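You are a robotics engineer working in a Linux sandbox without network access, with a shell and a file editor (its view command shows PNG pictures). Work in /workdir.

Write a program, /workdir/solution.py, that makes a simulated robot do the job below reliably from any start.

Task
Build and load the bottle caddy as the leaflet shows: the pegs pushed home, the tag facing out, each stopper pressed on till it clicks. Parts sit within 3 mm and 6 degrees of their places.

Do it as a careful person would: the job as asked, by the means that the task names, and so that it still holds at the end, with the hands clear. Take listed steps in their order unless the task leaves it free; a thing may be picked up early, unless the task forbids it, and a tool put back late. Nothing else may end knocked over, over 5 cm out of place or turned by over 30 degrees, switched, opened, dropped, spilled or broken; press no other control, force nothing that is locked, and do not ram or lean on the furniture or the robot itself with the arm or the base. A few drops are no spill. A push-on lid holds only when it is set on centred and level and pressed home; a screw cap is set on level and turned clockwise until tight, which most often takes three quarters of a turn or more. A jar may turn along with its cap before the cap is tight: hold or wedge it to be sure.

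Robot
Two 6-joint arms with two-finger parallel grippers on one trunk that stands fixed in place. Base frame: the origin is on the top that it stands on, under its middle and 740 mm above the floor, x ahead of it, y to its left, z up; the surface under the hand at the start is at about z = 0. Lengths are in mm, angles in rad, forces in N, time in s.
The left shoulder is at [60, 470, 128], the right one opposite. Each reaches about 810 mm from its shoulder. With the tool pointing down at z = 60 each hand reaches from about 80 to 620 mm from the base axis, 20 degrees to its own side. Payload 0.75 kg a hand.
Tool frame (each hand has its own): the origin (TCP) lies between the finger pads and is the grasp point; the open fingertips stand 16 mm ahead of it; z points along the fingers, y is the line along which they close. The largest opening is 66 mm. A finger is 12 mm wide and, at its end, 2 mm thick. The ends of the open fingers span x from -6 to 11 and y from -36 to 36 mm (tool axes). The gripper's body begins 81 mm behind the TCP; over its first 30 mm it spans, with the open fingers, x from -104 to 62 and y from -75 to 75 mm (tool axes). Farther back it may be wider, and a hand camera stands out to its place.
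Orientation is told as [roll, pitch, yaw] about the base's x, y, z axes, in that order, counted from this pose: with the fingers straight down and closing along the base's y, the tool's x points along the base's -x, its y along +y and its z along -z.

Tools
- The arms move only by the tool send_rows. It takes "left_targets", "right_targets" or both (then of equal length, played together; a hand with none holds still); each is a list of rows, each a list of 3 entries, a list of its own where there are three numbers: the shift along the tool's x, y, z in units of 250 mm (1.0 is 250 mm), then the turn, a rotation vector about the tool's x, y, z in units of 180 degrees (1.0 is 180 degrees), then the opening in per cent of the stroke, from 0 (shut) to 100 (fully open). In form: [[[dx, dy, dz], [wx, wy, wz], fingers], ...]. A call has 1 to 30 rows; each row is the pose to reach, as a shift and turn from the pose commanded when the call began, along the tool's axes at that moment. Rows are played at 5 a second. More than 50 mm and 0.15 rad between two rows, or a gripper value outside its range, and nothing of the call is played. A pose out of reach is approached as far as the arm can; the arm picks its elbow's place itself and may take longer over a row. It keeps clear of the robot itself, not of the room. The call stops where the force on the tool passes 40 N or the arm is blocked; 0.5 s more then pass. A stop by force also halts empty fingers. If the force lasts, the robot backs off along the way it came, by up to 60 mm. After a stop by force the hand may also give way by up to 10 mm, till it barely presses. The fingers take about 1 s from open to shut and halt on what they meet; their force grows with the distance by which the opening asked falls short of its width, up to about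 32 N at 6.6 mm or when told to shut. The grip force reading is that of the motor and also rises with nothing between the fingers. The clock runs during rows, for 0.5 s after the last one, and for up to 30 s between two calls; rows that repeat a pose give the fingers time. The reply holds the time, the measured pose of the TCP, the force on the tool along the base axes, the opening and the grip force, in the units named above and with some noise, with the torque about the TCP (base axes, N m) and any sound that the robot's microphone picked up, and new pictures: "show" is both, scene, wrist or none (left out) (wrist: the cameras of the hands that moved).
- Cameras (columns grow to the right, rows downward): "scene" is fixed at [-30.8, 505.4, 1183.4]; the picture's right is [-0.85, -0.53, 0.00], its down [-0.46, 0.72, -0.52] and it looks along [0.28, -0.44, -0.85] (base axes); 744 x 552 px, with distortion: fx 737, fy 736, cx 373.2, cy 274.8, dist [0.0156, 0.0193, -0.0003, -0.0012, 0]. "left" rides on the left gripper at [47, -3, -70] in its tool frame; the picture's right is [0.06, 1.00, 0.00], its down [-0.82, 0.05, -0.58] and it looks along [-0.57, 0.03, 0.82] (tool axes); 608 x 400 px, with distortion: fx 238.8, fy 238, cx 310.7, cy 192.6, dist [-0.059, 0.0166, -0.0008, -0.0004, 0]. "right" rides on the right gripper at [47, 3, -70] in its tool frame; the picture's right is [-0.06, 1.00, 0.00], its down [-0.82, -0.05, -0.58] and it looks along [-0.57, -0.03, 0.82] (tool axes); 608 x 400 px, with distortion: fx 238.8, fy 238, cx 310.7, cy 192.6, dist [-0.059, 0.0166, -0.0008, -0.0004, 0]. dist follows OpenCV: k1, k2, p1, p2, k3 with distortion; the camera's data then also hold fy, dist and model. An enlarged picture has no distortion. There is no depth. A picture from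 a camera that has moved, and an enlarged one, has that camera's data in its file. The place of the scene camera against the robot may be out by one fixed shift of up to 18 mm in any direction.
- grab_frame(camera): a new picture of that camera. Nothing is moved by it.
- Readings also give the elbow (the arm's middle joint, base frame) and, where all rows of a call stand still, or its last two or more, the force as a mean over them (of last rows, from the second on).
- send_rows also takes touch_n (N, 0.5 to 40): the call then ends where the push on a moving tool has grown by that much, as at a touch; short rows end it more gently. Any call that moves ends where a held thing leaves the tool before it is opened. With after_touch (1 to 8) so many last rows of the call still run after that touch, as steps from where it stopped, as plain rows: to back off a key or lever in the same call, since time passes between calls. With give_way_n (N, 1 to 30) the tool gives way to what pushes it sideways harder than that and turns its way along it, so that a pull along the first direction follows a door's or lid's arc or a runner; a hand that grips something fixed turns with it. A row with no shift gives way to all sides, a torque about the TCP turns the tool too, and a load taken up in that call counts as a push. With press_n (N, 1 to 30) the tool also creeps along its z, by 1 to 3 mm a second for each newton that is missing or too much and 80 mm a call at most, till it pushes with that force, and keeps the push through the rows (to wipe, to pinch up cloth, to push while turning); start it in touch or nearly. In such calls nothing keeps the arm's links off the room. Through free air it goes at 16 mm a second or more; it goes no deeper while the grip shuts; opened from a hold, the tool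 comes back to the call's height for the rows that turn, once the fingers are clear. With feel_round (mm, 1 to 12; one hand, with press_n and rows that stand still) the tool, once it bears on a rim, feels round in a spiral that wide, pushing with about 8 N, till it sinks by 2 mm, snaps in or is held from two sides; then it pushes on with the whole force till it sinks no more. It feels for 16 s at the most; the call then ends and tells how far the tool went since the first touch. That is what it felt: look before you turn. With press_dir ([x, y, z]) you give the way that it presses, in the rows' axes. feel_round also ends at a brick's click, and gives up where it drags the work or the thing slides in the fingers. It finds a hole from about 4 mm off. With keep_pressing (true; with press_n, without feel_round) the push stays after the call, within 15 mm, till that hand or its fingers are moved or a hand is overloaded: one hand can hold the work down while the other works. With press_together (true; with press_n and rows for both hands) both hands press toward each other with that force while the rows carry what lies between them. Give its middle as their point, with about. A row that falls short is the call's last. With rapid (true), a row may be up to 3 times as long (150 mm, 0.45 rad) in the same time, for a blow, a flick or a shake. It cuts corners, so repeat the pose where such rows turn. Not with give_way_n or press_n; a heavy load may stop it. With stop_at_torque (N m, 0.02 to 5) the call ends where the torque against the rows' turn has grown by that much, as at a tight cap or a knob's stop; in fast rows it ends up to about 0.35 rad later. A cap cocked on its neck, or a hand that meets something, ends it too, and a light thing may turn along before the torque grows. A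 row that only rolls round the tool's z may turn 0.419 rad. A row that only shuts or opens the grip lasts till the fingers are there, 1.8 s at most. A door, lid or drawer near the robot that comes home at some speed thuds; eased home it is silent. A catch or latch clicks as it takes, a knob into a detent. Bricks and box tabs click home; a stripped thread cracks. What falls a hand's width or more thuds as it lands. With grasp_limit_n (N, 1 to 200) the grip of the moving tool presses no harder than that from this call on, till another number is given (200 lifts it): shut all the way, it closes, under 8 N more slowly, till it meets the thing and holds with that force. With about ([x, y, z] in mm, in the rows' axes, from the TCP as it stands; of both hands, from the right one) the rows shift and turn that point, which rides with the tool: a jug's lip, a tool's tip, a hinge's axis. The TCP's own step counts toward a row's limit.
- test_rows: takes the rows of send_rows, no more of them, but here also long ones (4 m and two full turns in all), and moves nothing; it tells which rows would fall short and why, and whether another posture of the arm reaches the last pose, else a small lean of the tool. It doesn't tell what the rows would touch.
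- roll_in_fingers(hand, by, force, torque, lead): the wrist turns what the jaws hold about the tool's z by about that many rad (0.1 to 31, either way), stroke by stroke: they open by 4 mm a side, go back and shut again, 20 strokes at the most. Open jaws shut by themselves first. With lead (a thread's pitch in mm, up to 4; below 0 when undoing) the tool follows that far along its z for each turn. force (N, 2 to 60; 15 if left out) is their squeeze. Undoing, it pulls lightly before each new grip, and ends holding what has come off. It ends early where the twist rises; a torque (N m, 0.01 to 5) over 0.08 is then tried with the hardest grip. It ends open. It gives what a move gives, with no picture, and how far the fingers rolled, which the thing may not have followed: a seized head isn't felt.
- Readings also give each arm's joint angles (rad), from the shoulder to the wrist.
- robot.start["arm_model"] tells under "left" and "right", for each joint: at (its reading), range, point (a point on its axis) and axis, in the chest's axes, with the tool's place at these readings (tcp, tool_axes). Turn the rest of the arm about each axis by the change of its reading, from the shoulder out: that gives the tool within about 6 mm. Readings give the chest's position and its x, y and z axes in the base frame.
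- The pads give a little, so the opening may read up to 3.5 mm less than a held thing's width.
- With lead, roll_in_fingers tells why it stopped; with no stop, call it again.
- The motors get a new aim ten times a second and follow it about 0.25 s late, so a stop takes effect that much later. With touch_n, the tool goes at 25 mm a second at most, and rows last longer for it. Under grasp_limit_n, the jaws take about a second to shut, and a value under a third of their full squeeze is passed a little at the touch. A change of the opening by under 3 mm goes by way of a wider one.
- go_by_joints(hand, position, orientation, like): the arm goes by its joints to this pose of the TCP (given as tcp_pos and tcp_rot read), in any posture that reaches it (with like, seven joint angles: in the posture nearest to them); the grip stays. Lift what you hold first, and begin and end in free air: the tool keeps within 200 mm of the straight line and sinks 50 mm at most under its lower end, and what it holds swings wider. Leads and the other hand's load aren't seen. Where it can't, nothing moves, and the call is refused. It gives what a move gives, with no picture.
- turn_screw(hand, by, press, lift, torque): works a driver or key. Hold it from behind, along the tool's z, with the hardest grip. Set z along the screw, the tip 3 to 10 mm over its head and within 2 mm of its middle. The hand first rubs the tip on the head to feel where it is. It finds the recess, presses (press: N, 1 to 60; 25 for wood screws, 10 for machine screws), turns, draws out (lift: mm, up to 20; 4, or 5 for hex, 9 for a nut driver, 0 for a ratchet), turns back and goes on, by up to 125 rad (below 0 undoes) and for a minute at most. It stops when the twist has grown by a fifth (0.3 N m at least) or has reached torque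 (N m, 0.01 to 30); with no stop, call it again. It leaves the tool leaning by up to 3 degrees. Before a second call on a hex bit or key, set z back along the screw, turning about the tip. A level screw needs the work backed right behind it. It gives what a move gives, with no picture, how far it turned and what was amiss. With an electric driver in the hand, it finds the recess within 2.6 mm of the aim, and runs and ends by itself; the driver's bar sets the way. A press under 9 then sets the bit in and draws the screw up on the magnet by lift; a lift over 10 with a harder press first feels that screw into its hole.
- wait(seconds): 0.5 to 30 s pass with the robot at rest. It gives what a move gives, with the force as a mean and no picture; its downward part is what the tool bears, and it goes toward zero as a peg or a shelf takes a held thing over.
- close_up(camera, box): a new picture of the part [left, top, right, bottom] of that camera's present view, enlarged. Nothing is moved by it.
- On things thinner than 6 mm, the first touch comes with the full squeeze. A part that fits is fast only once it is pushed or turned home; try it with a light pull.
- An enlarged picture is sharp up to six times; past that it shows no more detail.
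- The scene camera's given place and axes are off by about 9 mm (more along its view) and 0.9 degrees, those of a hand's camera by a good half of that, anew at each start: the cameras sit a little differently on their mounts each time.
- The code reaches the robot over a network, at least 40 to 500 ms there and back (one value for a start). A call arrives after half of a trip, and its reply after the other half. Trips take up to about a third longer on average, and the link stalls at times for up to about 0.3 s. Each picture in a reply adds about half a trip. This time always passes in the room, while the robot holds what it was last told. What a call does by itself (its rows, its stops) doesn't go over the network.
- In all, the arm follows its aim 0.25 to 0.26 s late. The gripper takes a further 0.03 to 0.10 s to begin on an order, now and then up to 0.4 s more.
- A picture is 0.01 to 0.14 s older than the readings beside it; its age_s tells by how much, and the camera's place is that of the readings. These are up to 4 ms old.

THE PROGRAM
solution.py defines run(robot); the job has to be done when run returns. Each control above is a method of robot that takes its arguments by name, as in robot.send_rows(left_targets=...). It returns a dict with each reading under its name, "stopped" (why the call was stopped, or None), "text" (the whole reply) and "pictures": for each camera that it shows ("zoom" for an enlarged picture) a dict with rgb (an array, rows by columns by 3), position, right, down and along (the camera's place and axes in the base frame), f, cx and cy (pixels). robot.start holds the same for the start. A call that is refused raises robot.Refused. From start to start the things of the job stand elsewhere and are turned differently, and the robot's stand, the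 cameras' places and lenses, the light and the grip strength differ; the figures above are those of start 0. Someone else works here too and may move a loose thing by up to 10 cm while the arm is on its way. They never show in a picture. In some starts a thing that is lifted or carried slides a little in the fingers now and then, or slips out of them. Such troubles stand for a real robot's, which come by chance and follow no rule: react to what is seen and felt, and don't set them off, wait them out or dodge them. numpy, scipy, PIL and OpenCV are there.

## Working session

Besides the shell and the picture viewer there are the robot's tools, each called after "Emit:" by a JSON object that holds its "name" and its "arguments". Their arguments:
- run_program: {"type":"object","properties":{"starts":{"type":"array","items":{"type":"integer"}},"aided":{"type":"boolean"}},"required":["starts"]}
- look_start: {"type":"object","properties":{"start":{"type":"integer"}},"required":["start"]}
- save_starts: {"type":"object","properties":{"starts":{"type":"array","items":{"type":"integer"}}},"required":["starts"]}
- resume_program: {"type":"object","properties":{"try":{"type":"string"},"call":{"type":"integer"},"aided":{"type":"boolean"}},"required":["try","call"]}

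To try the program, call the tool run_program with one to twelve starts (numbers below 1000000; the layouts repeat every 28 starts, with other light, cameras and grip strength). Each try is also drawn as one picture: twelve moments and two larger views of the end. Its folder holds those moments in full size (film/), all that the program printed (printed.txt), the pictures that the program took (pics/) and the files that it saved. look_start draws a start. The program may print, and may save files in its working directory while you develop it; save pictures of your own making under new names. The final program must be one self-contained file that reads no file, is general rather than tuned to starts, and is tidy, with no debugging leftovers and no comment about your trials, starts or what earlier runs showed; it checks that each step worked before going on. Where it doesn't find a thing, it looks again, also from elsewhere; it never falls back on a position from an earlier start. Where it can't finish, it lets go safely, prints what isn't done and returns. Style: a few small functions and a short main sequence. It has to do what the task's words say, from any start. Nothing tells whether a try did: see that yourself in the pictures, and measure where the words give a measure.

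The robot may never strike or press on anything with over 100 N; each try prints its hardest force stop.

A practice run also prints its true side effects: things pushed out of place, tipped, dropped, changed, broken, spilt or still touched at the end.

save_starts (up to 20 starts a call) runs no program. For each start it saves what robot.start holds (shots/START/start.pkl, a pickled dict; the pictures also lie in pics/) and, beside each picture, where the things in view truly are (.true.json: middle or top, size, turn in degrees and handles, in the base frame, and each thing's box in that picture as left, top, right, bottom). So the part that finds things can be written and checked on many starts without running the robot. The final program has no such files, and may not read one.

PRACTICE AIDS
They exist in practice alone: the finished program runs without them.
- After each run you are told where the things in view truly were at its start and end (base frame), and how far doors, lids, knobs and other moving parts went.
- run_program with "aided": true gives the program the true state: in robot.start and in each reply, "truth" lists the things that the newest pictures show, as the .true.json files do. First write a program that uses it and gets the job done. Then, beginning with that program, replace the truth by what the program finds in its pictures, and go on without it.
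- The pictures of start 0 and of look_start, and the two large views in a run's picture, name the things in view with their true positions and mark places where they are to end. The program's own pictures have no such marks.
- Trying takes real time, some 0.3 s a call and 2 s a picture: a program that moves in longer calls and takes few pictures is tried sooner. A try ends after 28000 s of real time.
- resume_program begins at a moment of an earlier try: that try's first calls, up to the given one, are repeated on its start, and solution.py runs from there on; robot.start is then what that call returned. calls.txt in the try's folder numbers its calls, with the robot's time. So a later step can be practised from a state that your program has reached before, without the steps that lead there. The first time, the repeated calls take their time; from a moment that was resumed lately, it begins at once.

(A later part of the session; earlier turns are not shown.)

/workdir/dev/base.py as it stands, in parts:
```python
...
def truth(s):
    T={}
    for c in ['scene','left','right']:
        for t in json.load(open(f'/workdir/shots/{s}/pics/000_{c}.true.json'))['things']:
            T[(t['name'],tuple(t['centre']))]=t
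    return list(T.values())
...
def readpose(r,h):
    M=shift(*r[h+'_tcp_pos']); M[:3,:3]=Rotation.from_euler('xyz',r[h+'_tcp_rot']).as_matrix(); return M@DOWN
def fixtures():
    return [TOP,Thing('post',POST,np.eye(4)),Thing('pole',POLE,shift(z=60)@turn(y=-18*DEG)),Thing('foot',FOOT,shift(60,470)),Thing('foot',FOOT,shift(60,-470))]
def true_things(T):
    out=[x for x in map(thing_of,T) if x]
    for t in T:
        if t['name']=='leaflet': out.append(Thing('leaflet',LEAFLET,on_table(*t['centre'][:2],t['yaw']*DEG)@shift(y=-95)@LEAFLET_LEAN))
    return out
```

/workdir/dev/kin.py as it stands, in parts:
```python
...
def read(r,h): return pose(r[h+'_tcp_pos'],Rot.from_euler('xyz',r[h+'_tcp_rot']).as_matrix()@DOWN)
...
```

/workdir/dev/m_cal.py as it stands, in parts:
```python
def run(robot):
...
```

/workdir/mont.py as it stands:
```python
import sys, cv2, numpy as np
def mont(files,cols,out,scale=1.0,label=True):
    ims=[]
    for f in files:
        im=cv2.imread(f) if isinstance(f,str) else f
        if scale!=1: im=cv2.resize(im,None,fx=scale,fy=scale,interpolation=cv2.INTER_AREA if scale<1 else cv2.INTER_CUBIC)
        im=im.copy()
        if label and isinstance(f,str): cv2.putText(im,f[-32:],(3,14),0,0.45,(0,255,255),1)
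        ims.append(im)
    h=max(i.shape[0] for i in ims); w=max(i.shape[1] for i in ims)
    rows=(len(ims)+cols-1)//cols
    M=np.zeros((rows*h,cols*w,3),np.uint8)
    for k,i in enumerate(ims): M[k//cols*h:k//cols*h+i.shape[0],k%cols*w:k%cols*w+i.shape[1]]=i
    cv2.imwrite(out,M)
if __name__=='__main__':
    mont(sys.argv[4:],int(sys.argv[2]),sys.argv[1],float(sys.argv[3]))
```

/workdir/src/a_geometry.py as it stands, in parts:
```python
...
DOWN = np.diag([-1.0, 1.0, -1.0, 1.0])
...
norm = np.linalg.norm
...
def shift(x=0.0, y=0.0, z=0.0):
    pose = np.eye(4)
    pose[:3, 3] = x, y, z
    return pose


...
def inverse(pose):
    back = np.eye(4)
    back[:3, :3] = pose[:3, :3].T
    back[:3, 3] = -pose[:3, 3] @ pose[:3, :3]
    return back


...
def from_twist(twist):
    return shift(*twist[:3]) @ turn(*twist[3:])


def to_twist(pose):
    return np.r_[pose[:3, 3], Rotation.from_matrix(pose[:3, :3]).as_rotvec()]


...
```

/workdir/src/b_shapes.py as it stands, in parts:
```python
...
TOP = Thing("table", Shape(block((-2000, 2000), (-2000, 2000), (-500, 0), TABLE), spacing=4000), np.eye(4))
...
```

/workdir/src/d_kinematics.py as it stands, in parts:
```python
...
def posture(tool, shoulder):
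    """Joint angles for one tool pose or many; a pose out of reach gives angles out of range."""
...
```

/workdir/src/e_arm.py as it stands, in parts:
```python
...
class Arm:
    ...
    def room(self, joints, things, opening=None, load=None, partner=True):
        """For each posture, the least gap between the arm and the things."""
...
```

```bash
cd /workdir && ls -R src dev && cat build.sh && cat src/a_geometry.py src/b_shapes.py
```

```text
dev:
__pycache__
a1.py
base.py
g1.py
g2.py
g3.py
g4.py
g5.py
g6.py
g7.py
g8.py
g9.py
kin.py
m_cal.py

dev/__pycache__:
kin.cpython-313.pyc

src:
a_geometry.py
b_shapes.py
c_vision.py
d_kinematics.py
e_arm.py
#!/bin/bash
# build.sh [dev main]: solution.py from src (and a practice main, if given)
cd /workdir; cat src/*.py > solution.py
if [ -n "$1" ]; then sed -n '/^#DEV/,$p' dev/base.py >> solution.py; cat "$@" >> solution.py; fi
python3 -m py_compile solution.py
import itertools

import cv2
import numpy as np
from scipy import ndimage
from scipy.spatial.transform import Rotation

cv2.setNumThreads(1)
DEG = np.pi / 180
DOWN = np.diag([-1.0, 1.0, -1.0, 1.0])
UP = np.array([0.0, 0.0, 1.0])
norm = np.linalg.norm


class Trouble(Exception):
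    """A step did not work out."""


# ---------------------------------------------------------------- poses (4 x 4, mm)

def shift(x=0.0, y=0.0, z=0.0):
    pose = np.eye(4)
    pose[:3, 3] = x, y, z
    return pose


def turn(x=0.0, y=0.0, z=0.0):
    pose = np.eye(4)
    pose[:3, :3] = cv2.Rodrigues(np.array([x, y, z], float))[0]
    return pose


def inverse(pose):
    back = np.eye(4)
    back[:3, :3] = pose[:3, :3].T
    back[:3, 3] = -pose[:3, 3] @ pose[:3, :3]
    return back


def apply(pose, points):
    return np.asarray(points, float) @ pose[:3, :3].T + pose[:3, 3]


def from_twist(twist):
    return shift(*twist[:3]) @ turn(*twist[3:])


def to_twist(pose):
    return np.r_[pose[:3, 3], Rotation.from_matrix(pose[:3, :3]).as_rotvec()]


def unit(vectors):
    return vectors / np.maximum(norm(vectors, axis=-1, keepdims=True), 1e-9)


def wrap(angle):
    return (angle + np.pi) % (2 * np.pi) - np.pi


def heading(vector):
    return np.arctan2(vector[1], vector[0])


def on_table(x, y, yaw=0.0, z=0.0):
    return shift(x, y, z) @ turn(z=yaw)


def levelled(pose, z=0.0):
    return on_table(*pose[:2, 3], heading(pose[:3, 0]), z)


# ---------------------------------------------------------------- the kit's shapes

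COLOURS = np.array([(80, 112, 165), (190, 155, 105), (150, 110, 25), (80, 45, 33), (42, 44, 50),
                    (175, 55, 60), (225, 185, 40), (215, 215, 220), (58, 36, 30), (28, 62, 36)], float)
TABLE, WOOD, BRASS, WALNUT, SLATE, RED, YELLOW, WHITE, BROWN, GREEN = range(10)


def block(xs, ys, zs, colour, mirror=""):
    """A box, with its mirror images in x and y where asked."""
    return [(np.sort([np.multiply(xs, sx), np.multiply(ys, sy), zs], axis=1).T, colour)
            for sx in ([1, -1] if "x" in mirror else [1])
            for sy in ([1, -1] if "y" in mirror else [1])]


class Shape:
    """Boxes and a profile of (radius, z, colour) turned about z, with points along its edges."""

    def __init__(self, blocks=(), profile=(), spacing=3.0, blind=None):
        self.boxes = np.array([box for box, _ in blocks], float).reshape(-1, 2, 3)
        self.box_colours = np.array([colour for _, colour in blocks], int)
        self.profile = np.array(profile, float).reshape(-1, 3)
        self.spacing = spacing
        points, along = self._box_edges()
        keep = np.ones(len(points), bool) if blind is None else ~blind(points)
        self.points, self.along = points[keep], along[keep]
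        rims = [(s * r, s * r, z) for r, z, _ in self.profile for s in (1, -1)]
        corners = np.r_[self.boxes.reshape(-1, 3), np.reshape(rims, (-1, 3))]
        self.bounds = np.array([corners.min(0), corners.max(0)])

    def _box_edges(self):
        points, along = [np.zeros((0, 3))], [np.zeros((0, 3))]
        for box, axis, i, j in itertools.product(self.boxes, range(3), (0, 1), (0, 1)):
            d, u, v = np.roll(np.eye(3), -axis, axis=0)
            length = (box[1] - box[0]) @ d
            count = max(1, round(length / self.spacing))
            line = box[0] * d + box[i] * u + box[j] * v + np.outer((np.arange(count) + 0.5) / count * length, d)
            probes = line[:, None, None] + 0.05 * np.array([u + v, u - v, v - u, -u - v])[:, None]
            filled = ((probes > self.boxes[:, 0]) & (probes < self.boxes[:, 1])).all(3).any(2).sum(1)
            points.append(line[filled % 2 == 1])
            along.append(np.tile(d, (len(points[-1]), 1)))
        return np.concatenate(points), np.concatenate(along)

    def edges(self, eye):
        """Edge points and directions, with the outline of the turned part as seen from eye."""
        points, along = [self.points], [self.along]
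        facing, distance = heading(eye), norm(eye[:2]) + 1e-6
        for (r0, z0, _), (r1, z1, _) in zip(self.profile, self.profile[1:]):
            if r1 > 0:
                angle = np.arange(0, 2 * np.pi, self.spacing / r1)
                points.append(np.c_[r1 * np.cos(angle), r1 * np.sin(angle), z1 + 0 * angle])
                along.append(np.c_[-np.sin(angle), np.cos(angle), 0 * angle])
            if abs(z1 - z0) < self.spacing:
                continue
            cosine = (r0 + (r1 - r0) / (z1 - z0) * (eye[2] - z0)) / distance
            for side in (1, -1) if abs(cosine) < 1 else ():
                spin = turn(z=facing + side * np.arccos(cosine))
                line = np.linspace(*apply(spin, [(r0, 0, z0), (r1, 0, z1)]), int(abs(z1 - z0) / self.spacing) + 2)
                points.append(line[1:-1])
                along.append(unit(line[2:] - line[1:-1]))
        return np.concatenate(points), np.concatenate(along)

    def cast(self, eye, rays):
        """How far along each ray the shape is met, and its colour there."""
        depth, colour = np.full(len(rays), np.inf), np.zeros(len(rays), int)
        near = np.flatnonzero(np.isfinite(cast_boxes(self.bounds[None], eye, rays)[:, 0]))
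        if len(near):
            hits = np.c_[cast_boxes(self.boxes, eye, rays[near]), cast_profile(self.profile, eye, rays[near])]
            depth[near] = hits.min(1)
            colour[near] = np.r_[self.box_colours, self.profile[1:, 2]][hits.argmin(1)]
        return depth, colour


def cast_boxes(boxes, eye, rays):
    slabs = (boxes - eye)[None] / np.where(rays == 0, 1e-12, rays)[:, None, None]
    enter, leave = slabs.min(2).max(2), slabs.max(2).min(2)
    return np.where((enter < leave) & (leave > 0), enter, np.inf)


def cast_profile(profile, eye, rays):
    (r0, z0), (r1, z1) = profile[:-1, :2].T, profile[1:, :2].T
    z1 = np.where(z1 == z0, z0 + 0.02, z1)
    slope = (r1 - r0) / (z1 - z0)
    radius, grow = r0 + slope * (eye[2] - z0), slope * rays[:, 2:]
    a = (rays[:, :2] ** 2).sum(1)[:, None] - grow ** 2 + 1e-12
    b = (rays[:, :2] @ eye[:2])[:, None] - radius * grow
    square = b ** 2 - a * (eye[:2] @ eye[:2] - radius ** 2)
    roots = (np.multiply.outer([-1, 1], np.sqrt(np.maximum(square, 0))) - b) / a
    z = eye[2] + roots * rays[:, 2:]
    return np.where((square > 0) & (roots > 0) & ((z - z0) * (z - z1) <= 0), roots, np.inf).min(0)


class Thing:
    def __init__(self, name, shape, pose):
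        self.name, self.shape, self.pose = name, shape, pose


def bottle_shape(glass):
    return Shape(profile=[(0, 0, glass), (26, 0, glass), (27.4, 2.5, glass), (27.5, 55, glass), (27.6, 95, WHITE),
                          (26.4, 101, glass), (23.8, 110, glass), (15.5, 126, glass), (12.1, 163, glass),
                          (13.3, 165, glass), (13.3, 177.8, glass), (0, 177.8, glass)])


def stopper_shape(cap):
    return Shape(profile=[(0, 0, cap), (6, 0, cap), (8.4, 4, cap), (8.4, 10, cap), (13.5, 10, RED), (13.6, 13, RED),
                          (13.9, 25, cap), (12, 27.5, cap), (0, 28, cap)], spacing=1.5)


CADDY = Shape(block((-78, 78), (-77, 77), (0, 8), WOOD)
              + block((69, 78), (-77, 77), (8, 85.8), WOOD, "x")
              + block((64.1, 69), (6.7, 71), (8, 85.8), WOOD, "xy")
              + block((-69, 69), (71, 77), (8, 59.7), WOOD, "y")
              + block((3.7, 64.1), (67.1, 71), (8, 59.7), WOOD, "xy")
              + block((25.8, 28.8), (-84.6, -77), (18, 46), BRASS, "x")
              + block((21.8, 25.8), (-84.6, -82.2), (18, 46), BRASS, "x")
              + block((-28.8, 28.8), (-84.6, -77), (15, 18), BRASS))
STAND = Shape(block((-60, 60), (-75, 75), (0, 8), WOOD)
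              + [part for ys in ((-75, -57.7), (-52.3, -8.7), (-1.3, 43.3), (56.7, 75))
                 for part in block((-60, 60), ys, (8, 29.6), WOOD)])
DIVIDER = Shape(block((-70.3, 70.3), (-2.95, 2.95), (0, 33), WOOD)
                + block((6.9, 70.3), (-2.95, 2.95), (33, 66), WOOD, "x"), spacing=2)
HANDLE = Shape(block((3.7, 68.3), (-6, 6), (0, 34), WALNUT, "x") + block((-68.3, 68.3), (-6, 6), (34, 120), WALNUT)
               + block((43, 68.3), (-6, 6), (120, 148), WALNUT, "x") + block((-60, 60), (-6, 6), (148, 168), WALNUT),
               spacing=2, blind=lambda p: ((abs(p[:, 0]) > 48) & (p[:, 2] > 147))
               | ((abs(abs(p[:, 0]) - 38) < 6) & (abs(p[:, 2] - 134) < 15)))
TAG = Shape(block((-24.9, 24.9), (-1.95, 1.95), (0, 62), SLATE), spacing=1.5)
PEG = Shape(block((-8.65, 8.65), (-8.65, 8.65), (-8.65, 8.65), RED),
            [(3, 8.6, WOOD), (3, 32, WOOD), (1.8, 34, WOOD), (0, 34, WOOD)], spacing=1.2)
STRIP = Shape(block((-22, 22), (-100, 100), (0, 16), WOOD))
BOTTLES = {glass: bottle_shape(glass) for glass in (BROWN, GREEN)}
STOPPERS = {cap: stopper_shape(cap) for cap in (YELLOW, WHITE)}
LEAFLET = Shape(block((-210, 210), (0, 3), (0, 297), WHITE), spacing=8)
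LEAFLET_LEAN = turn(x=-28 * DEG)
TOP = Thing("table", Shape(block((-2000, 2000), (-2000, 2000), (-500, 0), TABLE), spacing=4000), np.eye(4))
POST = Shape(profile=[(0, 0, SLATE), (46, 0, SLATE), (46, 60, SLATE), (35, 110, SLATE), (0, 110, SLATE)])
POLE = Shape(block((-18, 18), (-18, 18), (0, 900), SLATE), spacing=300)
FOOT = Shape(profile=[(0, 0, SLATE), (105, 0, SLATE), (105, 12, SLATE), (68, 13, SLATE), (62, 80, SLATE),
                      (50, 170, SLATE), (0, 170, SLATE)])
```

```bash
cd /workdir && cat src/c_vision.py src/d_kinematics.py
```

```text
# ---------------------------------------------------------------- fitting shapes to pictures

def tint(rgb):
    """Colour measures in which shading counts for little."""
    return np.log(rgb + 12.0) @ np.array([[0.12, 0.12, 0.12], [0.7, 0, -0.7], [0.5, -1.0, 0.5]]).T


class View:
    """An undistorted picture, the camera's pose and the part that the fingers leave free."""

    def __init__(self, picture, pose=None):
        self.rgb = np.ascontiguousarray(picture["rgb"], np.uint8)
        self.f, self.centre = picture["f"], np.array([picture["cx"], picture["cy"]], float)
        if picture.get("dist") is not None:
            lens, plain = (np.array([[self.f, 0, self.centre[0]], [0, fy, self.centre[1]], [0, 0, 1]])
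                           for fy in (picture["fy"], self.f))
            maps = cv2.initUndistortRectifyMap(lens, np.array(picture["dist"], float), None, plain,
                                               self.rgb.shape[1::-1], cv2.CV_32FC1)
            self.rgb = cv2.remap(self.rgb, *maps, cv2.INTER_CUBIC, borderMode=cv2.BORDER_REPLICATE)
        self.told = shift(*picture["position"])
        axes = np.array([picture["right"], picture["down"], picture["along"]], float)
        self.told[:3, :3] = Rotation.from_matrix(axes.T).as_matrix()
        self.pose = self.told if pose is None else pose
        self.free = np.zeros(self.rgb.shape[:2], np.uint8)
        self.free[3:-3, 3:-3] = 1

    def project(self, points):
        local = apply(inverse(self.pose), points)
        return self.centre + self.f * local[..., :2] / np.maximum(local[..., 2:], 1e-3)

    def rays(self, pixels):
        flat = (np.asarray(pixels, float) - self.centre) / self.f
        return np.concatenate([flat, np.ones_like(flat[..., :1])], -1) @ self.pose[:3, :3].T

    def at_height(self, pixels, z):
        rays = self.rays(pixels)
        return self.pose[:3, 3] + rays * (z - self.pose[2, 3]) / np.minimum(rays[..., 2:], -1e-6)

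    def shows(self, pixels):
        column, row = np.clip(pixels, 0, np.array(self.free.shape[::-1]) - 1).astype(int).T
        return self.free[row, column].T > 0

    def sample(self, pixels, blur=0.7):
        soft = cv2.GaussianBlur(self.rgb.astype(np.float32), (0, 0), blur)
        return cv2.remap(soft, pixels.astype(np.float32), None, cv2.INTER_LINEAR, borderMode=cv2.BORDER_REPLICATE)

    def cast(self, pixels, things):
        """Depth and colour that the given things would show at these pixels."""
        rays = self.rays(pixels)
        depth, colour = np.full(len(rays), np.inf), np.full(len(rays), TABLE)
        for thing in things:
            far, paint = thing.shape.cast(apply(inverse(thing.pose), self.pose[:3, 3]), rays @ thing.pose[:3, :3])
            colour, depth = np.where(far < depth, paint, colour), np.minimum(far, depth)
        return depth, colour


def visible_edges(view, thing, others):
    """The thing's edge points in view: places, pixels, normals and the change of tint across each."""
    local, along = thing.shape.edges(apply(inverse(thing.pose), view.pose[:3, 3]))
    points, sharp = apply(thing.pose, local), np.arange(len(local)) < len(thing.shape.points)
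    pixels = view.project(points)
    depth = apply(inverse(view.pose), points)[:, 2]
    tangent = view.project(apply(thing.pose, local + along)) - pixels
    keep = np.flatnonzero(view.shows(pixels) & (depth > 15) & (norm(tangent, axis=1) * depth > 0.25 * view.f))
    things = [thing] + [other for other in others if other is not thing]
    keep = keep[view.cast(pixels[keep], things)[0] > depth[keep] - 0.3]
    normals = unit(tangent[keep]) @ np.array([[0, 1], [-1, 0]])
    (far_a, colour_a), (far_b, colour_b) = (view.cast(pixels[keep] + side * normals, things) for side in (-0.5, 0.5))
    real = (colour_a != colour_b) | sharp[keep] | (np.maximum(far_a, far_b) > depth[keep] + 8)
    change = tint(COLOURS[colour_b]) - tint(COLOURS[colour_a])
    return points[keep][real], pixels[keep][real], normals[real], change[real]


def edge_candidates(view, pixels, normals, change, reach):
    """Along each normal, the offsets of the picture's likeliest edges and how well each suits."""
    steps = np.arange(-reach - 2, reach + 3)
    spots = pixels[:, None] + steps[:, None] * normals[:, None]
    line = view.sample(spots)
    slope = norm(line[:, 2:] - line[:, :-2], axis=2)
    before, here, after = slope[:, :-2], slope[:, 1:-1], slope[:, 2:]
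    offsets = steps[2:-2] + np.clip((after - before) / (2 * np.maximum(2 * here - before - after, 1e-6)), -0.5, 0.5)
    tints = tint(line)
    seen = tints[:, 4:] - tints[:, :-4]
    size = norm(change, axis=1)[:, None]
    agree = np.einsum("nsk,nk->ns", seen, unit(change))
    coloured = np.clip(agree / (0.5 * size + 1e-6), 0, 1) * np.clip(agree / (norm(seen, axis=2) + 1e-6), 0, 1) ** 2
    shaded = 0.5 * np.clip(abs(seen[..., 0]) / 0.05 - 0.25, 0, 1) / (1 + (norm(seen[..., 1:], axis=2) / 0.25) ** 4)
    scores = np.where(size > 0, coloured, shaded) * (here >= before) * (here > after) * view.shows(spots[:, 2:-2])
    best = np.argsort(-scores, axis=1)[:, :4]
    return np.take_along_axis(offsets, best, 1), np.take_along_axis(scores, best, 1)


def edge_equations(view, thing, others, frame, reach):
    """How each edge pixel moves with a twist in frame, and where the picture wants it."""
    points, pixels, normals, change = visible_edges(view, thing, others)
    if not len(points):
        return np.zeros((0, 6)), np.zeros((0, 4)), np.zeros((0, 4)), np.zeros(0, bool)
    local = apply(inverse(view.pose), points)
    pull = np.c_[normals, -(normals * local[:, :2]).sum(1) / local[:, 2]] * view.f / local[:, 2:]
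    pull = pull @ view.pose[:3, :3].T @ frame[:3, :3]
    slopes = np.c_[pull, np.cross(apply(inverse(frame), points), pull)]
    return (slopes, *edge_candidates(view, pixels, normals, change, reach), change.any(1))


def best_twist(slopes, offsets, scores, so_far, reach):
    """The twist, in units of its doubt, that brings most edges onto a candidate."""
    spread = np.sqrt((slopes ** 2).mean(0)) + 1e-9
    twists = np.random.default_rng(0).normal(size=(24 if reach > 6 else 1, 6)) * np.minimum(1, reach / 4 / spread)
    twists[0] = 0
    for blur in np.geomspace(max(reach / 3, 1), 0.7, 10):
        likely = scores * np.exp(-0.5 * ((offsets - (twists @ slopes.T)[..., None]) / blur) ** 2)
        total = likely.sum(2) + 1e-9
        weight = total / (total + 0.15) / (2 * blur ** 2)
        normal = (slopes.T * weight[:, None]) @ slopes + np.eye(6)
        wanted = (weight * (likely * offsets).sum(2) / total) @ slopes - so_far
        merit = np.log(total + 0.15).sum(1) - 2 * ((twists + so_far) ** 2).sum(1)
        order = np.argsort(-merit)[:max(1, int(0.8 * len(twists)))]
        twists = np.linalg.solve(normal, wanted[..., None])[order, :, 0]
    return twists[0], total[order[0]]


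def refine(views, thing, others, doubt, frame=None, reaches=(12, 4)):
    """Move the thing onto its edges in the views; returns the share of its outline that was found.

    doubt holds how far it may be off along and about the axes of frame, in mm and degrees.
    """
    frame = thing.pose if frame is None else frame
    doubt = np.multiply(doubt, [1, 1, 1, DEG, DEG, DEG])
    so_far = np.zeros(6)
    for reach in reaches:
        parts = [edge_equations(view, thing, others, frame, reach) for view in views]
        slopes, offsets, scores, outline = (np.concatenate(column) for column in zip(*parts))
        if outline.sum() < 8:
            return 0.0
        twist, found = best_twist(slopes * doubt, offsets, scores, so_far, reach)
        so_far += twist
        moved = frame @ from_twist(twist * doubt)
        thing.pose, frame = moved @ inverse(frame) @ thing.pose, moved
    return float((found[outline] > 0.12).mean())


# ---------------------------------------------------------------- the arms' geometry and free paths

UPPER_ARM, CRANK, FOREARM, HAND = np.hypot(300, 60), np.arctan2(60, 300), 300.0, 199.7
LOWEST = np.array([-2.6, -1.3, 0.10, -2.6, 0.25, -2.95])
HIGHEST = np.array([2.6, 1.17, 2.9, 2.6, 2.13, 2.95])
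STROKE = 66.0


def chain(joints, shoulder):
    """The frames of the six joints and of the tool, for one posture or many."""
    joints = np.asarray(joints, float)
    frame, frames = shift(*shoulder), []
    for k, (a, b, length, bend) in enumerate([(0, 1, 0, 0), (2, 0, UPPER_ARM, CRANK), (2, 0, FOREARM, -CRANK),
                                              (0, 1, 0, 0), (2, 0, 0, 0), (0, 1, HAND, 0)]):
        spin = np.tile(np.eye(4), joints.shape[:-1] + (1, 1))
        spin[..., a, a] = spin[..., b, b] = np.cos(joints[..., k] + bend)
        spin[..., b, a] = np.sin(joints[..., k] + bend)
        spin[..., a, b] = -spin[..., b, a]
        frames.append(frame @ spin)
        frame = frames[-1] @ shift(z=length)
    return frames + [frame]


def posture(tool, shoulder):
    """Joint angles for one tool pose or many; a pose out of reach gives angles out of range."""
    wrist = tool[..., :3, 3] - HAND * tool[..., :3, 2] - shoulder
    far = np.clip(norm(wrist, axis=-1), 20, UPPER_ARM + FOREARM - 1e-6)
    waist = np.arctan2(wrist[..., 1], wrist[..., 0])
    slope = np.arctan2(norm(wrist[..., :2], axis=-1), wrist[..., 2])
    upper = slope - np.arccos((UPPER_ARM ** 2 + far ** 2 - FOREARM ** 2) / (2 * UPPER_ARM * far)) - CRANK
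    lower = slope + np.arccos((FOREARM ** 2 + far ** 2 - UPPER_ARM ** 2) / (2 * FOREARM * far))
    joints = np.stack([waist, upper, lower - upper] + [0 * waist] * 3, -1)
    rest = np.swapaxes(chain(joints, shoulder)[2], -1, -2)[..., :3, :3] @ tool[..., :3, :3]
    joints[..., 3] = np.arctan2(rest[..., 1, 2], rest[..., 0, 2])
    joints[..., 4] = np.arccos(np.clip(rest[..., 2, 2], -1, 1))
    joints[..., 5] = np.arctan2(rest[..., 2, 1], -rest[..., 2, 0])
    return joints


def joint_effects(joints, shoulder, point):
    """Columns of the shift of a point and the turn of the tool for a turn of each joint."""
    frames = chain(joints, shoulder)
    axes = np.array([frame[:3, k] for frame, k in zip(frames, (2, 1, 1, 2, 1, 2))])
    return np.c_[np.cross(axes, point - np.array(frames)[:6, :3, 3]), axes].T


def joint_room(joints):
    return np.minimum(joints - LOWEST, HIGHEST - joints).min(-1)


def hand_balls(opening):
    """Balls (x, y, z, radius) that cover the fingers, rail, cameras and wrist."""
    finger = [(0, 1, 14, 2), (6, 1, 14, 2), (-1, 3, 7, 3.5), (6, 3, 7, 3.5), (-3, 5, -1, 5), (7, 5, -1, 5),
              (-5, 8, -12, 7), (9, 8, -12, 7), (-8, 12, -26, 10), (11, 12, -26, 10),
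              (-14, 18, -48, 16), (15, 18, -48, 16), (0, 20, -68, 20)]
    balls = [(x, side * (y + opening / 2), z, r) for x, y, z, r in finger for side in (1, -1)]
    balls += [(x, y, -93, 16) for x in (-18, 12) for y in (-62, -37, -12, 12, 37, 62)]
    balls += [(50, 0, -78, 17), (-86, 0, -117, 28), (-50, 0, -125, 24), (-10, 0, -120, 30),
              (0, 0, -155, 38), (0, 0, -200, 36)]
    return np.array(balls, float)


def shape_balls(shape):
    """Balls that roughly fill a shape that is carried."""
    balls = [(0, 0, z, r) for r, z, _ in shape.profile if shape.bounds[0, 2] + r <= z <= shape.bounds[1, 2] - r]
    balls += [(r * np.cos(a), r * np.sin(a), z, 0.5) for r, z, _ in shape.profile[1:3] for a in np.arange(6) * 1.047]
    return np.r_[np.reshape(balls, (-1, 4)), np.insert(shape.points[::len(shape.points) // 70 + 1], 3, 0.5, axis=1)]


def gaps(thing, points):
    """Distance from points to a thing."""
    local = apply(inverse(thing.pose), points)
    shape = thing.shape
    outside = np.maximum(shape.bounds[0] - local, local - shape.bounds[1])
    gap = norm(np.maximum(outside, 0), axis=-1)
    near = gap < 80
    local = local[near]
    outside = np.maximum(shape.boxes[:, 0] - local[:, None], local[:, None] - shape.boxes[:, 1])
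    parts = norm(np.maximum(outside, 0), axis=-1) + np.minimum(outside.max(-1), 0)
    if len(shape.profile):
        z = np.linspace(shape.profile[0, 1] + 0.3, shape.profile[-1, 1] - 0.3, 16)
        wide = norm(local[:, :2], axis=1)[:, None] - np.interp(z, shape.profile[:, 1], shape.profile[:, 0])
        parts = np.c_[parts, np.hypot(np.maximum(wide, 0), local[:, 2:] - z)]
    gap[near] = parts.min(1)
    return gap
```

```bash
cd /workdir && cat src/e_arm.py dev/base.py dev/m_cal.py
```

```text
# ---------------------------------------------------------------- moving an arm

FINGER_OUTLINE = np.array([(17.9, 23.9, -33.7), (8.1, 1.5, 16), (8.1, -0.1, 15.9), (-2, -0.1, 16), (-20.1, 4.95, -34)])
FINGER_HULLS = [[(8.5, -0.5, 16.5), (8.5, 2, 16.5), (-2.5, -0.5, 16.5), (-27, 5, -50), (-27, 30, -50),
                 (22, 4, -45), (21, 30, -45)],
                [(x, y, z) for x, z in ((24, -40), (30, -44), (33, -52), (30, -68), (-27, -50), (-20, -70))
                 for y in (4, 31)]]


class Arm:
    def __init__(self, robot, side, things):
        self.robot, self.side, self.things = robot, side, things
        self.shoulder = np.array([60.0, 470.0 if side == "left" else -470.0, 128.0])
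        self.partner, self.load, self.grip = None, None, None
        self.opening = STROKE
        self.note(robot.start)
        self.aim = self.joints.copy()
        self.mount = inverse(self.read) @ View(robot.start["pictures"][side]).told

    def note(self, reply):
        self.reply = reply
        self.read = shift(*reply[self.side + "_tcp_pos"])
        self.read[:3, :3] = Rotation.from_euler("xyz", reply[self.side + "_tcp_rot"]).as_matrix() @ DOWN[:3, :3]
        self.joints = posture(self.read, self.shoulder)
        self.width = reply[self.side + "_gripper_width"]
        self.force = np.array(reply[self.side + "_wrist_force"])

    def balls(self, joints, opening=None, load=None):
        """Centres and radii of the balls that cover the arm and its load, a (shape, grip) pair."""
        frames = chain(joints, self.shoulder)
        hand = hand_balls(self.width if opening is None else opening)
        if load is not None:
            carried = shape_balls(load[0])
            hand = np.r_[hand, np.c_[apply(load[1], carried[:, :3]), carried[:, 3]]]
        links = [(frames[6], hand), (frames[2], np.array([(0, 0, z, 38.0) for z in range(0, 280, 45)])),
                 (frames[1], np.array([(-z / 6, 0, z, 42.0) for z in range(60, 290, 55)]))]
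        centres = [ball[:, :3] @ np.swapaxes(frame[..., :3, :3], -1, -2) + frame[..., None, :3, 3]
                   for frame, ball in links]
        return np.concatenate(centres, -2), np.concatenate([ball[:, 3] for _, ball in links])

    def room(self, joints, things, opening=None, load=None, partner=True):
        """For each posture, the least gap between the arm and the things."""
        centres, radii = self.balls(joints, opening, load)
        gap = np.min([gaps(thing, centres) for thing in things if thing is not self.load], axis=0)
        if partner:
            theirs, sizes = self.partner.balls(self.partner.joints)
            gap = np.minimum(gap, (norm(centres[..., None, :] - theirs[16::2], axis=-1) - sizes[16::2]).min(-1) - 25)
        return (gap - radii).min(-1)

    def route(self, goal):
        """A path of postures to the goal that keeps clear of everything."""
        load = self.load and (self.load.shape, self.grip)
        start_room, goal_room = self.room(np.array([self.joints, goal]), self.things, load=load)
        chance, best = np.random.default_rng(0), (-np.inf, None)
        for attempt in range(150):
            stops = [self.joints, goal]
            if attempt:
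                vias = [self.raised(end, chance, min(attempt / 30, 1.5)) for end in stops]
                stops[1:1] = vias if attempt % 3 else [np.mean(vias, axis=0)]
            path = np.concatenate([np.linspace(a, b, int(norm((b - a) * [28, 28, 22, 14, 14, 8])) + 2)
                                   for a, b in zip(stops, stops[1:])])
            count = np.arange(len(path))
            wanted = np.minimum(28, np.minimum(start_room + 1.5 * count, goal_room + 1.5 * count[::-1]) - 2)
            spare = (self.room(path, self.things, load=load) - wanted).min()
            best = max(best, (spare, stops), key=lambda option: option[0])
            if spare >= 0:
                break
        if best[0] < -12:
            raise Trouble(f"the {self.side} arm finds no free way")
        return best[1][1:]

    def raised(self, joints, chance, boldness):
        tool = chain(joints, self.shoulder)[6]
        lifted = shift(z=max(0, chance.uniform(200, 380) - tool[2, 3])) @ tool
        for inward in np.arange(0, 0.7, 0.05):
            via = posture(shift(*inward * (self.shoulder - tool[:3, 3])[:2]) @ lifted, self.shoulder)
            if joint_room(via) > 0 and abs(via[5] - joints[5]) < 2:
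                break
        return np.clip(via + boldness * chance.normal(size=6) * 0.2, LOWEST, HIGHEST)

    def play(self, stops, pace=1.0, rest=0, **options):
        """Send the aim through the postures; returns the reply."""
        path = []
        for a, b in zip([self.aim] + list(stops), stops):
            poses = chain(np.linspace(a, b, 9), self.shoulder)[6]
            steps = np.array([to_twist(inverse(p) @ q) for p, q in zip(poses, poses[1:])])
            size = 8 * max(norm(steps[:, :3], axis=1).max() / 48, norm(steps[:, 3:], axis=1).max() / 0.145)
            path += list(np.linspace(a, b, int(size / pace) + 2)[1:])
        path += path[-1:] * rest
        while path:
            origin, rows = inverse(chain(self.aim, self.shoulder)[6]), []
            while path and len(rows) < 30 and (not rows or norm(rows[-1][1]) < 0.9):
                self.aim = path.pop(0)
                twist = to_twist(origin @ chain(self.aim, self.shoulder)[6])
                rows.append([(twist[:3] / 250).tolist(), (twist[3:] / np.pi).tolist(), 100 * self.opening / STROKE])
            self.note(self.robot.send_rows(**{self.side + "_targets": rows}, **options))
            if self.reply["stopped"]:
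                self.aim = self.joints.copy()
                break
        return self.reply
import glob,os,pickle,json,sys
os.environ.setdefault('OPENBLAS_NUM_THREADS','1')
for _f in sorted(glob.glob('/workdir/src/*.py')):
    exec(compile(open(_f).read(),_f,'exec'),globals())
#DEV
import os,pickle,json,sys,time
np.set_printoptions(precision=2,suppress=True,linewidth=200)
sys.path.insert(0,'/workdir')
from mont import mont
def loadpic(f):
    p=json.load(open(f[:-4]+'.json')); p={k:(np.array(v) if isinstance(v,list) else v) for k,v in p.items()}
    p['rgb']=cv2.imread(f)[:,:,::-1].copy(); return p
def truth(s):
    T={}
    for c in ['scene','left','right']:
        for t in json.load(open(f'/workdir/shots/{s}/pics/000_{c}.true.json'))['things']:
            T[(t['name'],tuple(t['centre']))]=t
    return list(T.values())
def tw(T):
    t=to_twist(T); t[3:]/=DEG; return t
def overlay(view,things,others=None,k=1,txt=''):
    im=cv2.resize(view.rgb[:,:,::-1],None,fx=k,fy=k,interpolation=cv2.INTER_CUBIC)
    for t in things:
        P,u,n,ch=visible_edges(view,t,things if others is None else others)
        for p,c in zip(u,ch.any(1)):
            x,y=np.round((p+.5)*k-.5).astype(int); im[y:y+1+(k>1.5),x:x+1+(k>1.5)]=(0,255,0) if c else (255,0,255)
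    cv2.putText(im,txt,(3,14),0,0.5,(0,255,255),1)
    return im
def darkmask(v):
    g=cv2.GaussianBlur(v.rgb.astype(np.float32),(0,0),1.5)
    m=((g.max(2)<75)&(g[...,0]<g[...,2]+6)).astype(np.uint8)
    m=cv2.morphologyEx(m,cv2.MORPH_OPEN,np.ones((5,5)))
    v.free[cv2.dilate(m,np.ones((11,11)))>0]=0
def bundle(V,reach=4,fixed=(),sym=(0,1),lens=False):
    keys={};rowsA=[]
    for n,(v,c,others) in enumerate(V):
        P,u,nn,ch=visible_edges(v,c,others); J,off,sc,outl=edge_equations(v,c,others,c.pose,reach)
        L=apply(inverse(c.pose),P)
        for p,j,o,s,ol,uu,no in zip(L,J,off,sc,outl,u,nn):
            k=np.argmax(s*np.exp(-o**2/reach**2*2))
            if s[k]<0.2: continue
            e={}
            for a in range(3):
                if abs(j[a])>1e-3*norm(j[:3]) and np.abs(c.shape.boxes[:,:,a]-p[a]).min()<1e-3:
                    key=('xyz'[a],round(abs(p[a]) if a in sym else p[a],2)); keys.setdefault(key,len(keys)); e[keys[key]]=j[a]*(np.sign(p[a]) if a in sym else 1)
            if lens:
                d=uu-v.centre
                for key,val in ((('fx%',0),d[0]*no[0]/100),(('fy%',0),d[1]*no[1]/100),(('cx',0),no[0]*v.f/238),(('cy',0),no[1]*v.f/238),(('k%',0),d@no*(d@d)/v.f**2/100)):
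                    keys.setdefault(key,len(keys)); e[keys[key]]=val
            rowsA.append((n,j,e,o[k],s[k]))
    N=len(V)*6; A=np.zeros((len(rowsA),N+len(keys)));b=np.zeros(len(A));w0=b.copy()
    for i,(n,j,e,o,s) in enumerate(rowsA):
        A[i,n*6:n*6+6]=j; b[i]=o; w0[i]=s
        for k,x in e.items(): A[i,N+k]=x
    pr=np.r_[np.tile([1e-2]*3+[100]*3,len(V)),[1e6 if k in fixed else 1 for k in keys]]
    w=w0
    for it in range(20):
        H=(A.T*w)@A+np.diag(pr); x=np.linalg.solve(H,(A.T*w)@b); r=b-A@x; w=w0/(1+(r/0.5)**2)
    sd=np.sqrt(np.diag(np.linalg.inv(H)))
    print('med',np.median(abs(r)),' '.join(f"{k[0]}{k[1]}->{k[1]+x[N+i]:.2f}({sd[N+i]:.2f})" for k,i in sorted(keys.items())))
def thing_of(t):
    n=t['name']; x,y,z=t['centre']; P=on_table(x,y,t['yaw']*DEG,t['foot_top_z'][0])
    if n=='bottle caddy': return Thing(n,CADDY,P@shift(y=3.8))
    if n=='cross divider': return Thing(n,DIVIDER,P@turn(z=-np.pi/2))
    if n=='locking peg': return Thing(n,PEG,P@shift(-12.5,0,9)@turn(y=np.pi/2))
    if 'small' in n: return Thing(n,BOTTLES[BROWN if 'brown' in n else GREEN],P)
    if n.endswith('stopper'): return Thing(n,STOPPERS[YELLOW if 'yel' in n else WHITE],P@shift(z=28)@turn(x=np.pi) if t['tilt']>150 else P)
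    S={'handle board':HANDLE,'chalk tag':TAG,'slotted board stand':STAND,'stopper block':STRIP}.get(n)
    return S and Thing(n,S,P)
def rectify(v,F,x0,x1,y0,y1,k):
    X,Y=np.meshgrid(np.arange(x0,x1,1/k),np.arange(y1,y0,-1/k))
    im=v.sample(v.project(apply(F,np.dstack([X,Y,0*X]))),0.3).clip(0,255)[:,:,::-1]
    im=(255*(im/255)**0.7).astype(np.uint8).copy()
    st=10 if k<8 else 2
    for x in range(x0-x0%st,x1,st):
        for y in range(y0-y0%st,y1+1,st): cv2.circle(im,(round((x-x0)*k),round((y1-y)*k)),1 if x%(5*st)==0 or y%(5*st)==0 else 0,(0,255,255) if x*y else (0,0,255),-1)
    return im
def readpose(r,h):
    M=shift(*r[h+'_tcp_pos']); M[:3,:3]=Rotation.from_euler('xyz',r[h+'_tcp_rot']).as_matrix(); return M@DOWN
def fixtures():
    return [TOP,Thing('post',POST,np.eye(4)),Thing('pole',POLE,shift(z=60)@turn(y=-18*DEG)),Thing('foot',FOOT,shift(60,470)),Thing('foot',FOOT,shift(60,-470))]
def true_things(T):
    out=[x for x in map(thing_of,T) if x]
    for t in T:
        if t['name']=='leaflet': out.append(Thing('leaflet',LEAFLET,on_table(*t['centre'][:2],t['yaw']*DEG)@shift(y=-95)@LEAFLET_LEAN))
    return out
def run(robot):
    things=fixtures()+true_things(robot.start['truth']); log=[]; fine=[]
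    if not any(t.name=='leaflet' for t in things): things.append(Thing('leaflet',LEAFLET,on_table(465,0,-90*DEG)@LEAFLET_LEAN))
    arms=[Arm(robot,s,things) for s in('left','right')]; arms[0].partner,arms[1].partner=arms[::-1]
    park=lambda a:a.play(a.route(posture(shift(300,a.shoulder[1],300)@DOWN,a.shoulder)))
    for a in arms: park(a)
    c=[t for t in things if t.shape is CADDY][0]; rng=np.random.default_rng(1); t0=time.time()
    for a in arms:
        v=View(robot.start['pictures'][a.side]); Q=[]
        while len(Q)<28:
            T=shift(rng.uniform(50,480),np.sign(a.shoulder[1])*rng.uniform(-100,400),rng.uniform(40,330))@turn(*rng.normal(size=2)*.45,0)@turn(z=rng.uniform(-3.14,3.14))@DOWN
            v.pose=T@a.mount; u=v.project(apply(c.pose,[0,0,40]))
            if not(150<u[0]<460 and 40<u[1]<130): continue
            q=posture(T,a.shoulder)
            if joint_room(q)>0 and a.room(q,things)>25: Q.append(q)
        while Q:
            q=Q.pop(np.argmin([norm(q-a.joints) for q in Q]))
            r=a.play(a.route(q),rest=2,show='wrist'); log.append((a.side,q,r))
            if r['stopped'] or abs(a.joints-q).max()>.05: print(q,a.joints-q,r['stopped'],[k for k in r if 'hand' in k])
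        if a.side=='left':
            q0=posture(shift(*c.pose[:2,3],130)@DOWN,a.shoulder); a.play(a.route(q0))
            for j in (0,2,3,4):
                for k in list(range(1,15))+list(range(13,0,-1)):
                    q=q0.copy(); q[j]+=k*.0015; a.play([q]); fine.append((j,k*1.5,(a.joints-q0)*1e3))
        park(a)
    pickle.dump((robot.start,log,fine),open('log.pkl','wb')); print(time.time()-t0,time.process_time())
```

```bash
cd /workdir && cat > dev/fake.py <<'E'
class Fake:
    """kinematic stand-in: perfect arms, no pictures"""
    class Refused(Exception): pass
    def __init__(s,n):
        s.start=pickle.load(open(f'/workdir/shots/{n}/start.pkl','rb')); s.start['truth']=truth(n)
        s.r=dict(s.start); s.P={h:readpose(s.r,h) for h in('left','right')}; s.calls=0; s.rows=0
    def send_rows(s,**k):
        s.calls+=1
        for h in s.P:
            rows=k.get(h+'_targets')
            if rows:
                s.rows+=len(rows); last=s.P[h]
                for r in rows:
                    T=s.P[h]@from_twist(np.r_[np.array(r[0])*250,np.array(r[1])*np.pi]); d=to_twist(inverse(last)@T); last=T
                    assert norm(d[:3])<50 and norm(d[3:])<.15,d
                s.P[h]=T; s.r=dict(s.r); s.r[h+'_tcp_pos']=T[:3,3]; s.r[h+'_tcp_rot']=Rotation.from_matrix((T@DOWN)[:3,:3]).as_euler('xyz'); s.r[h+'_gripper_width']=rows[-1][2]*.66
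        s.r['stopped']=None; s.r['pictures']={}
        return s.r
E
cat > dev/t1.py <<'E'
exec(open('/workdir/dev/base.py').read()); exec(open('/workdir/dev/fake.py').read())
robot=Fake(0); things=fixtures()+true_things(robot.start['truth'])
arms=[Arm(robot,s,things) for s in('left','right')]; arms[0].partner,arms[1].partner=arms[::-1]
a=arms[0]; g=posture(shift(300,470,300)@DOWN,a.shoulder)
for t in things: print(t.name,a.room(np.linspace(a.joints,g,6),[t],partner=False))
print(a.room(np.linspace(a.joints,g,6),[TOP]))
E
python3 dev/t1.py
```

```text
table [138.75 143.14 145.86 146.83 146.01 143.45]
post [305.54 365.7  384.01 389.34 390.97 388.66]
pole [328.31 386.55 412.65 416.73 417.13 413.24]
foot [-30.95 -26.56 -23.84 -22.87 -23.69 -26.25]
foot [424.44 525.6  616.81 693.72 754.03 793.14]
bottle caddy [132.93 178.21 244.34 305.39 351.81 386.99]
cross divider [148.86 177.22 201.14 213.78 234.77 260.38]
handle board [ 76.13  73.53  94.35 110.76 152.68 203.5 ]
chalk tag [173.04 196.78 221.   239.32 264.99 290.42]
locking peg [235.29 244.9  274.47 322.24 375.25 424.08]
locking peg [261.22 247.09 262.7  289.12 327.83 369.54]
small brown bottle [175.42 271.8  363.3  443.51 509.63 559.78]
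small brown bottle [335.8  405.76 491.34 576.4  652.49 715.23]
small green bottle [318.18 411.69 504.78 589.35 660.01 714.73]
small green bottle [167.21 242.66 330.52 413.58 485.51 543.47]
yellow stopper [549.46 640.78 732.26 815.24 884.62 937.65]
yellow stopper [355.25 451.37 541.82 619.14 681.08 726.88]
white stopper [338.02 425.88 515.25 596.28 661.97 711.75]
white stopper [289.33 375.6  451.13 512.54 527.5  526.68]
slotted board stand [194.4  219.48 240.75 256.38 279.59 296.91]
leaflet [237.46 219.9  225.84 268.68 330.14 393.16]
[ 66.47 143.14 145.86 146.83 146.01 143.45]
```

```bash
cd /workdir && sed -i 's/for z in range(60, 290, 55)/for z in range(170, 290, 55)/' src/e_arm.py && cat > dev/t1.py <<'E'
exec(open('/workdir/dev/base.py').read()); exec(open('/workdir/dev/fake.py').read()); exec(open('/workdir/dev/m_cal.py').read())
os.chdir('/tmp')
for s in (0,1,10,16):
    robot=Fake(s); run(robot); print(robot.calls,robot.rows)
E
time python3 dev/t1.py && ./build.sh dev/m_cal.py
```

```text
1.168532371520996 1.66868228
169 678
1.1217544078826904 2.841113141
171 686
1.2509171962738037 4.142673222
173 762
1.2166471481323242 5.404991531
172 740
real	0m5.500s
user	0m5.404s
sys	0m0.080s
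```

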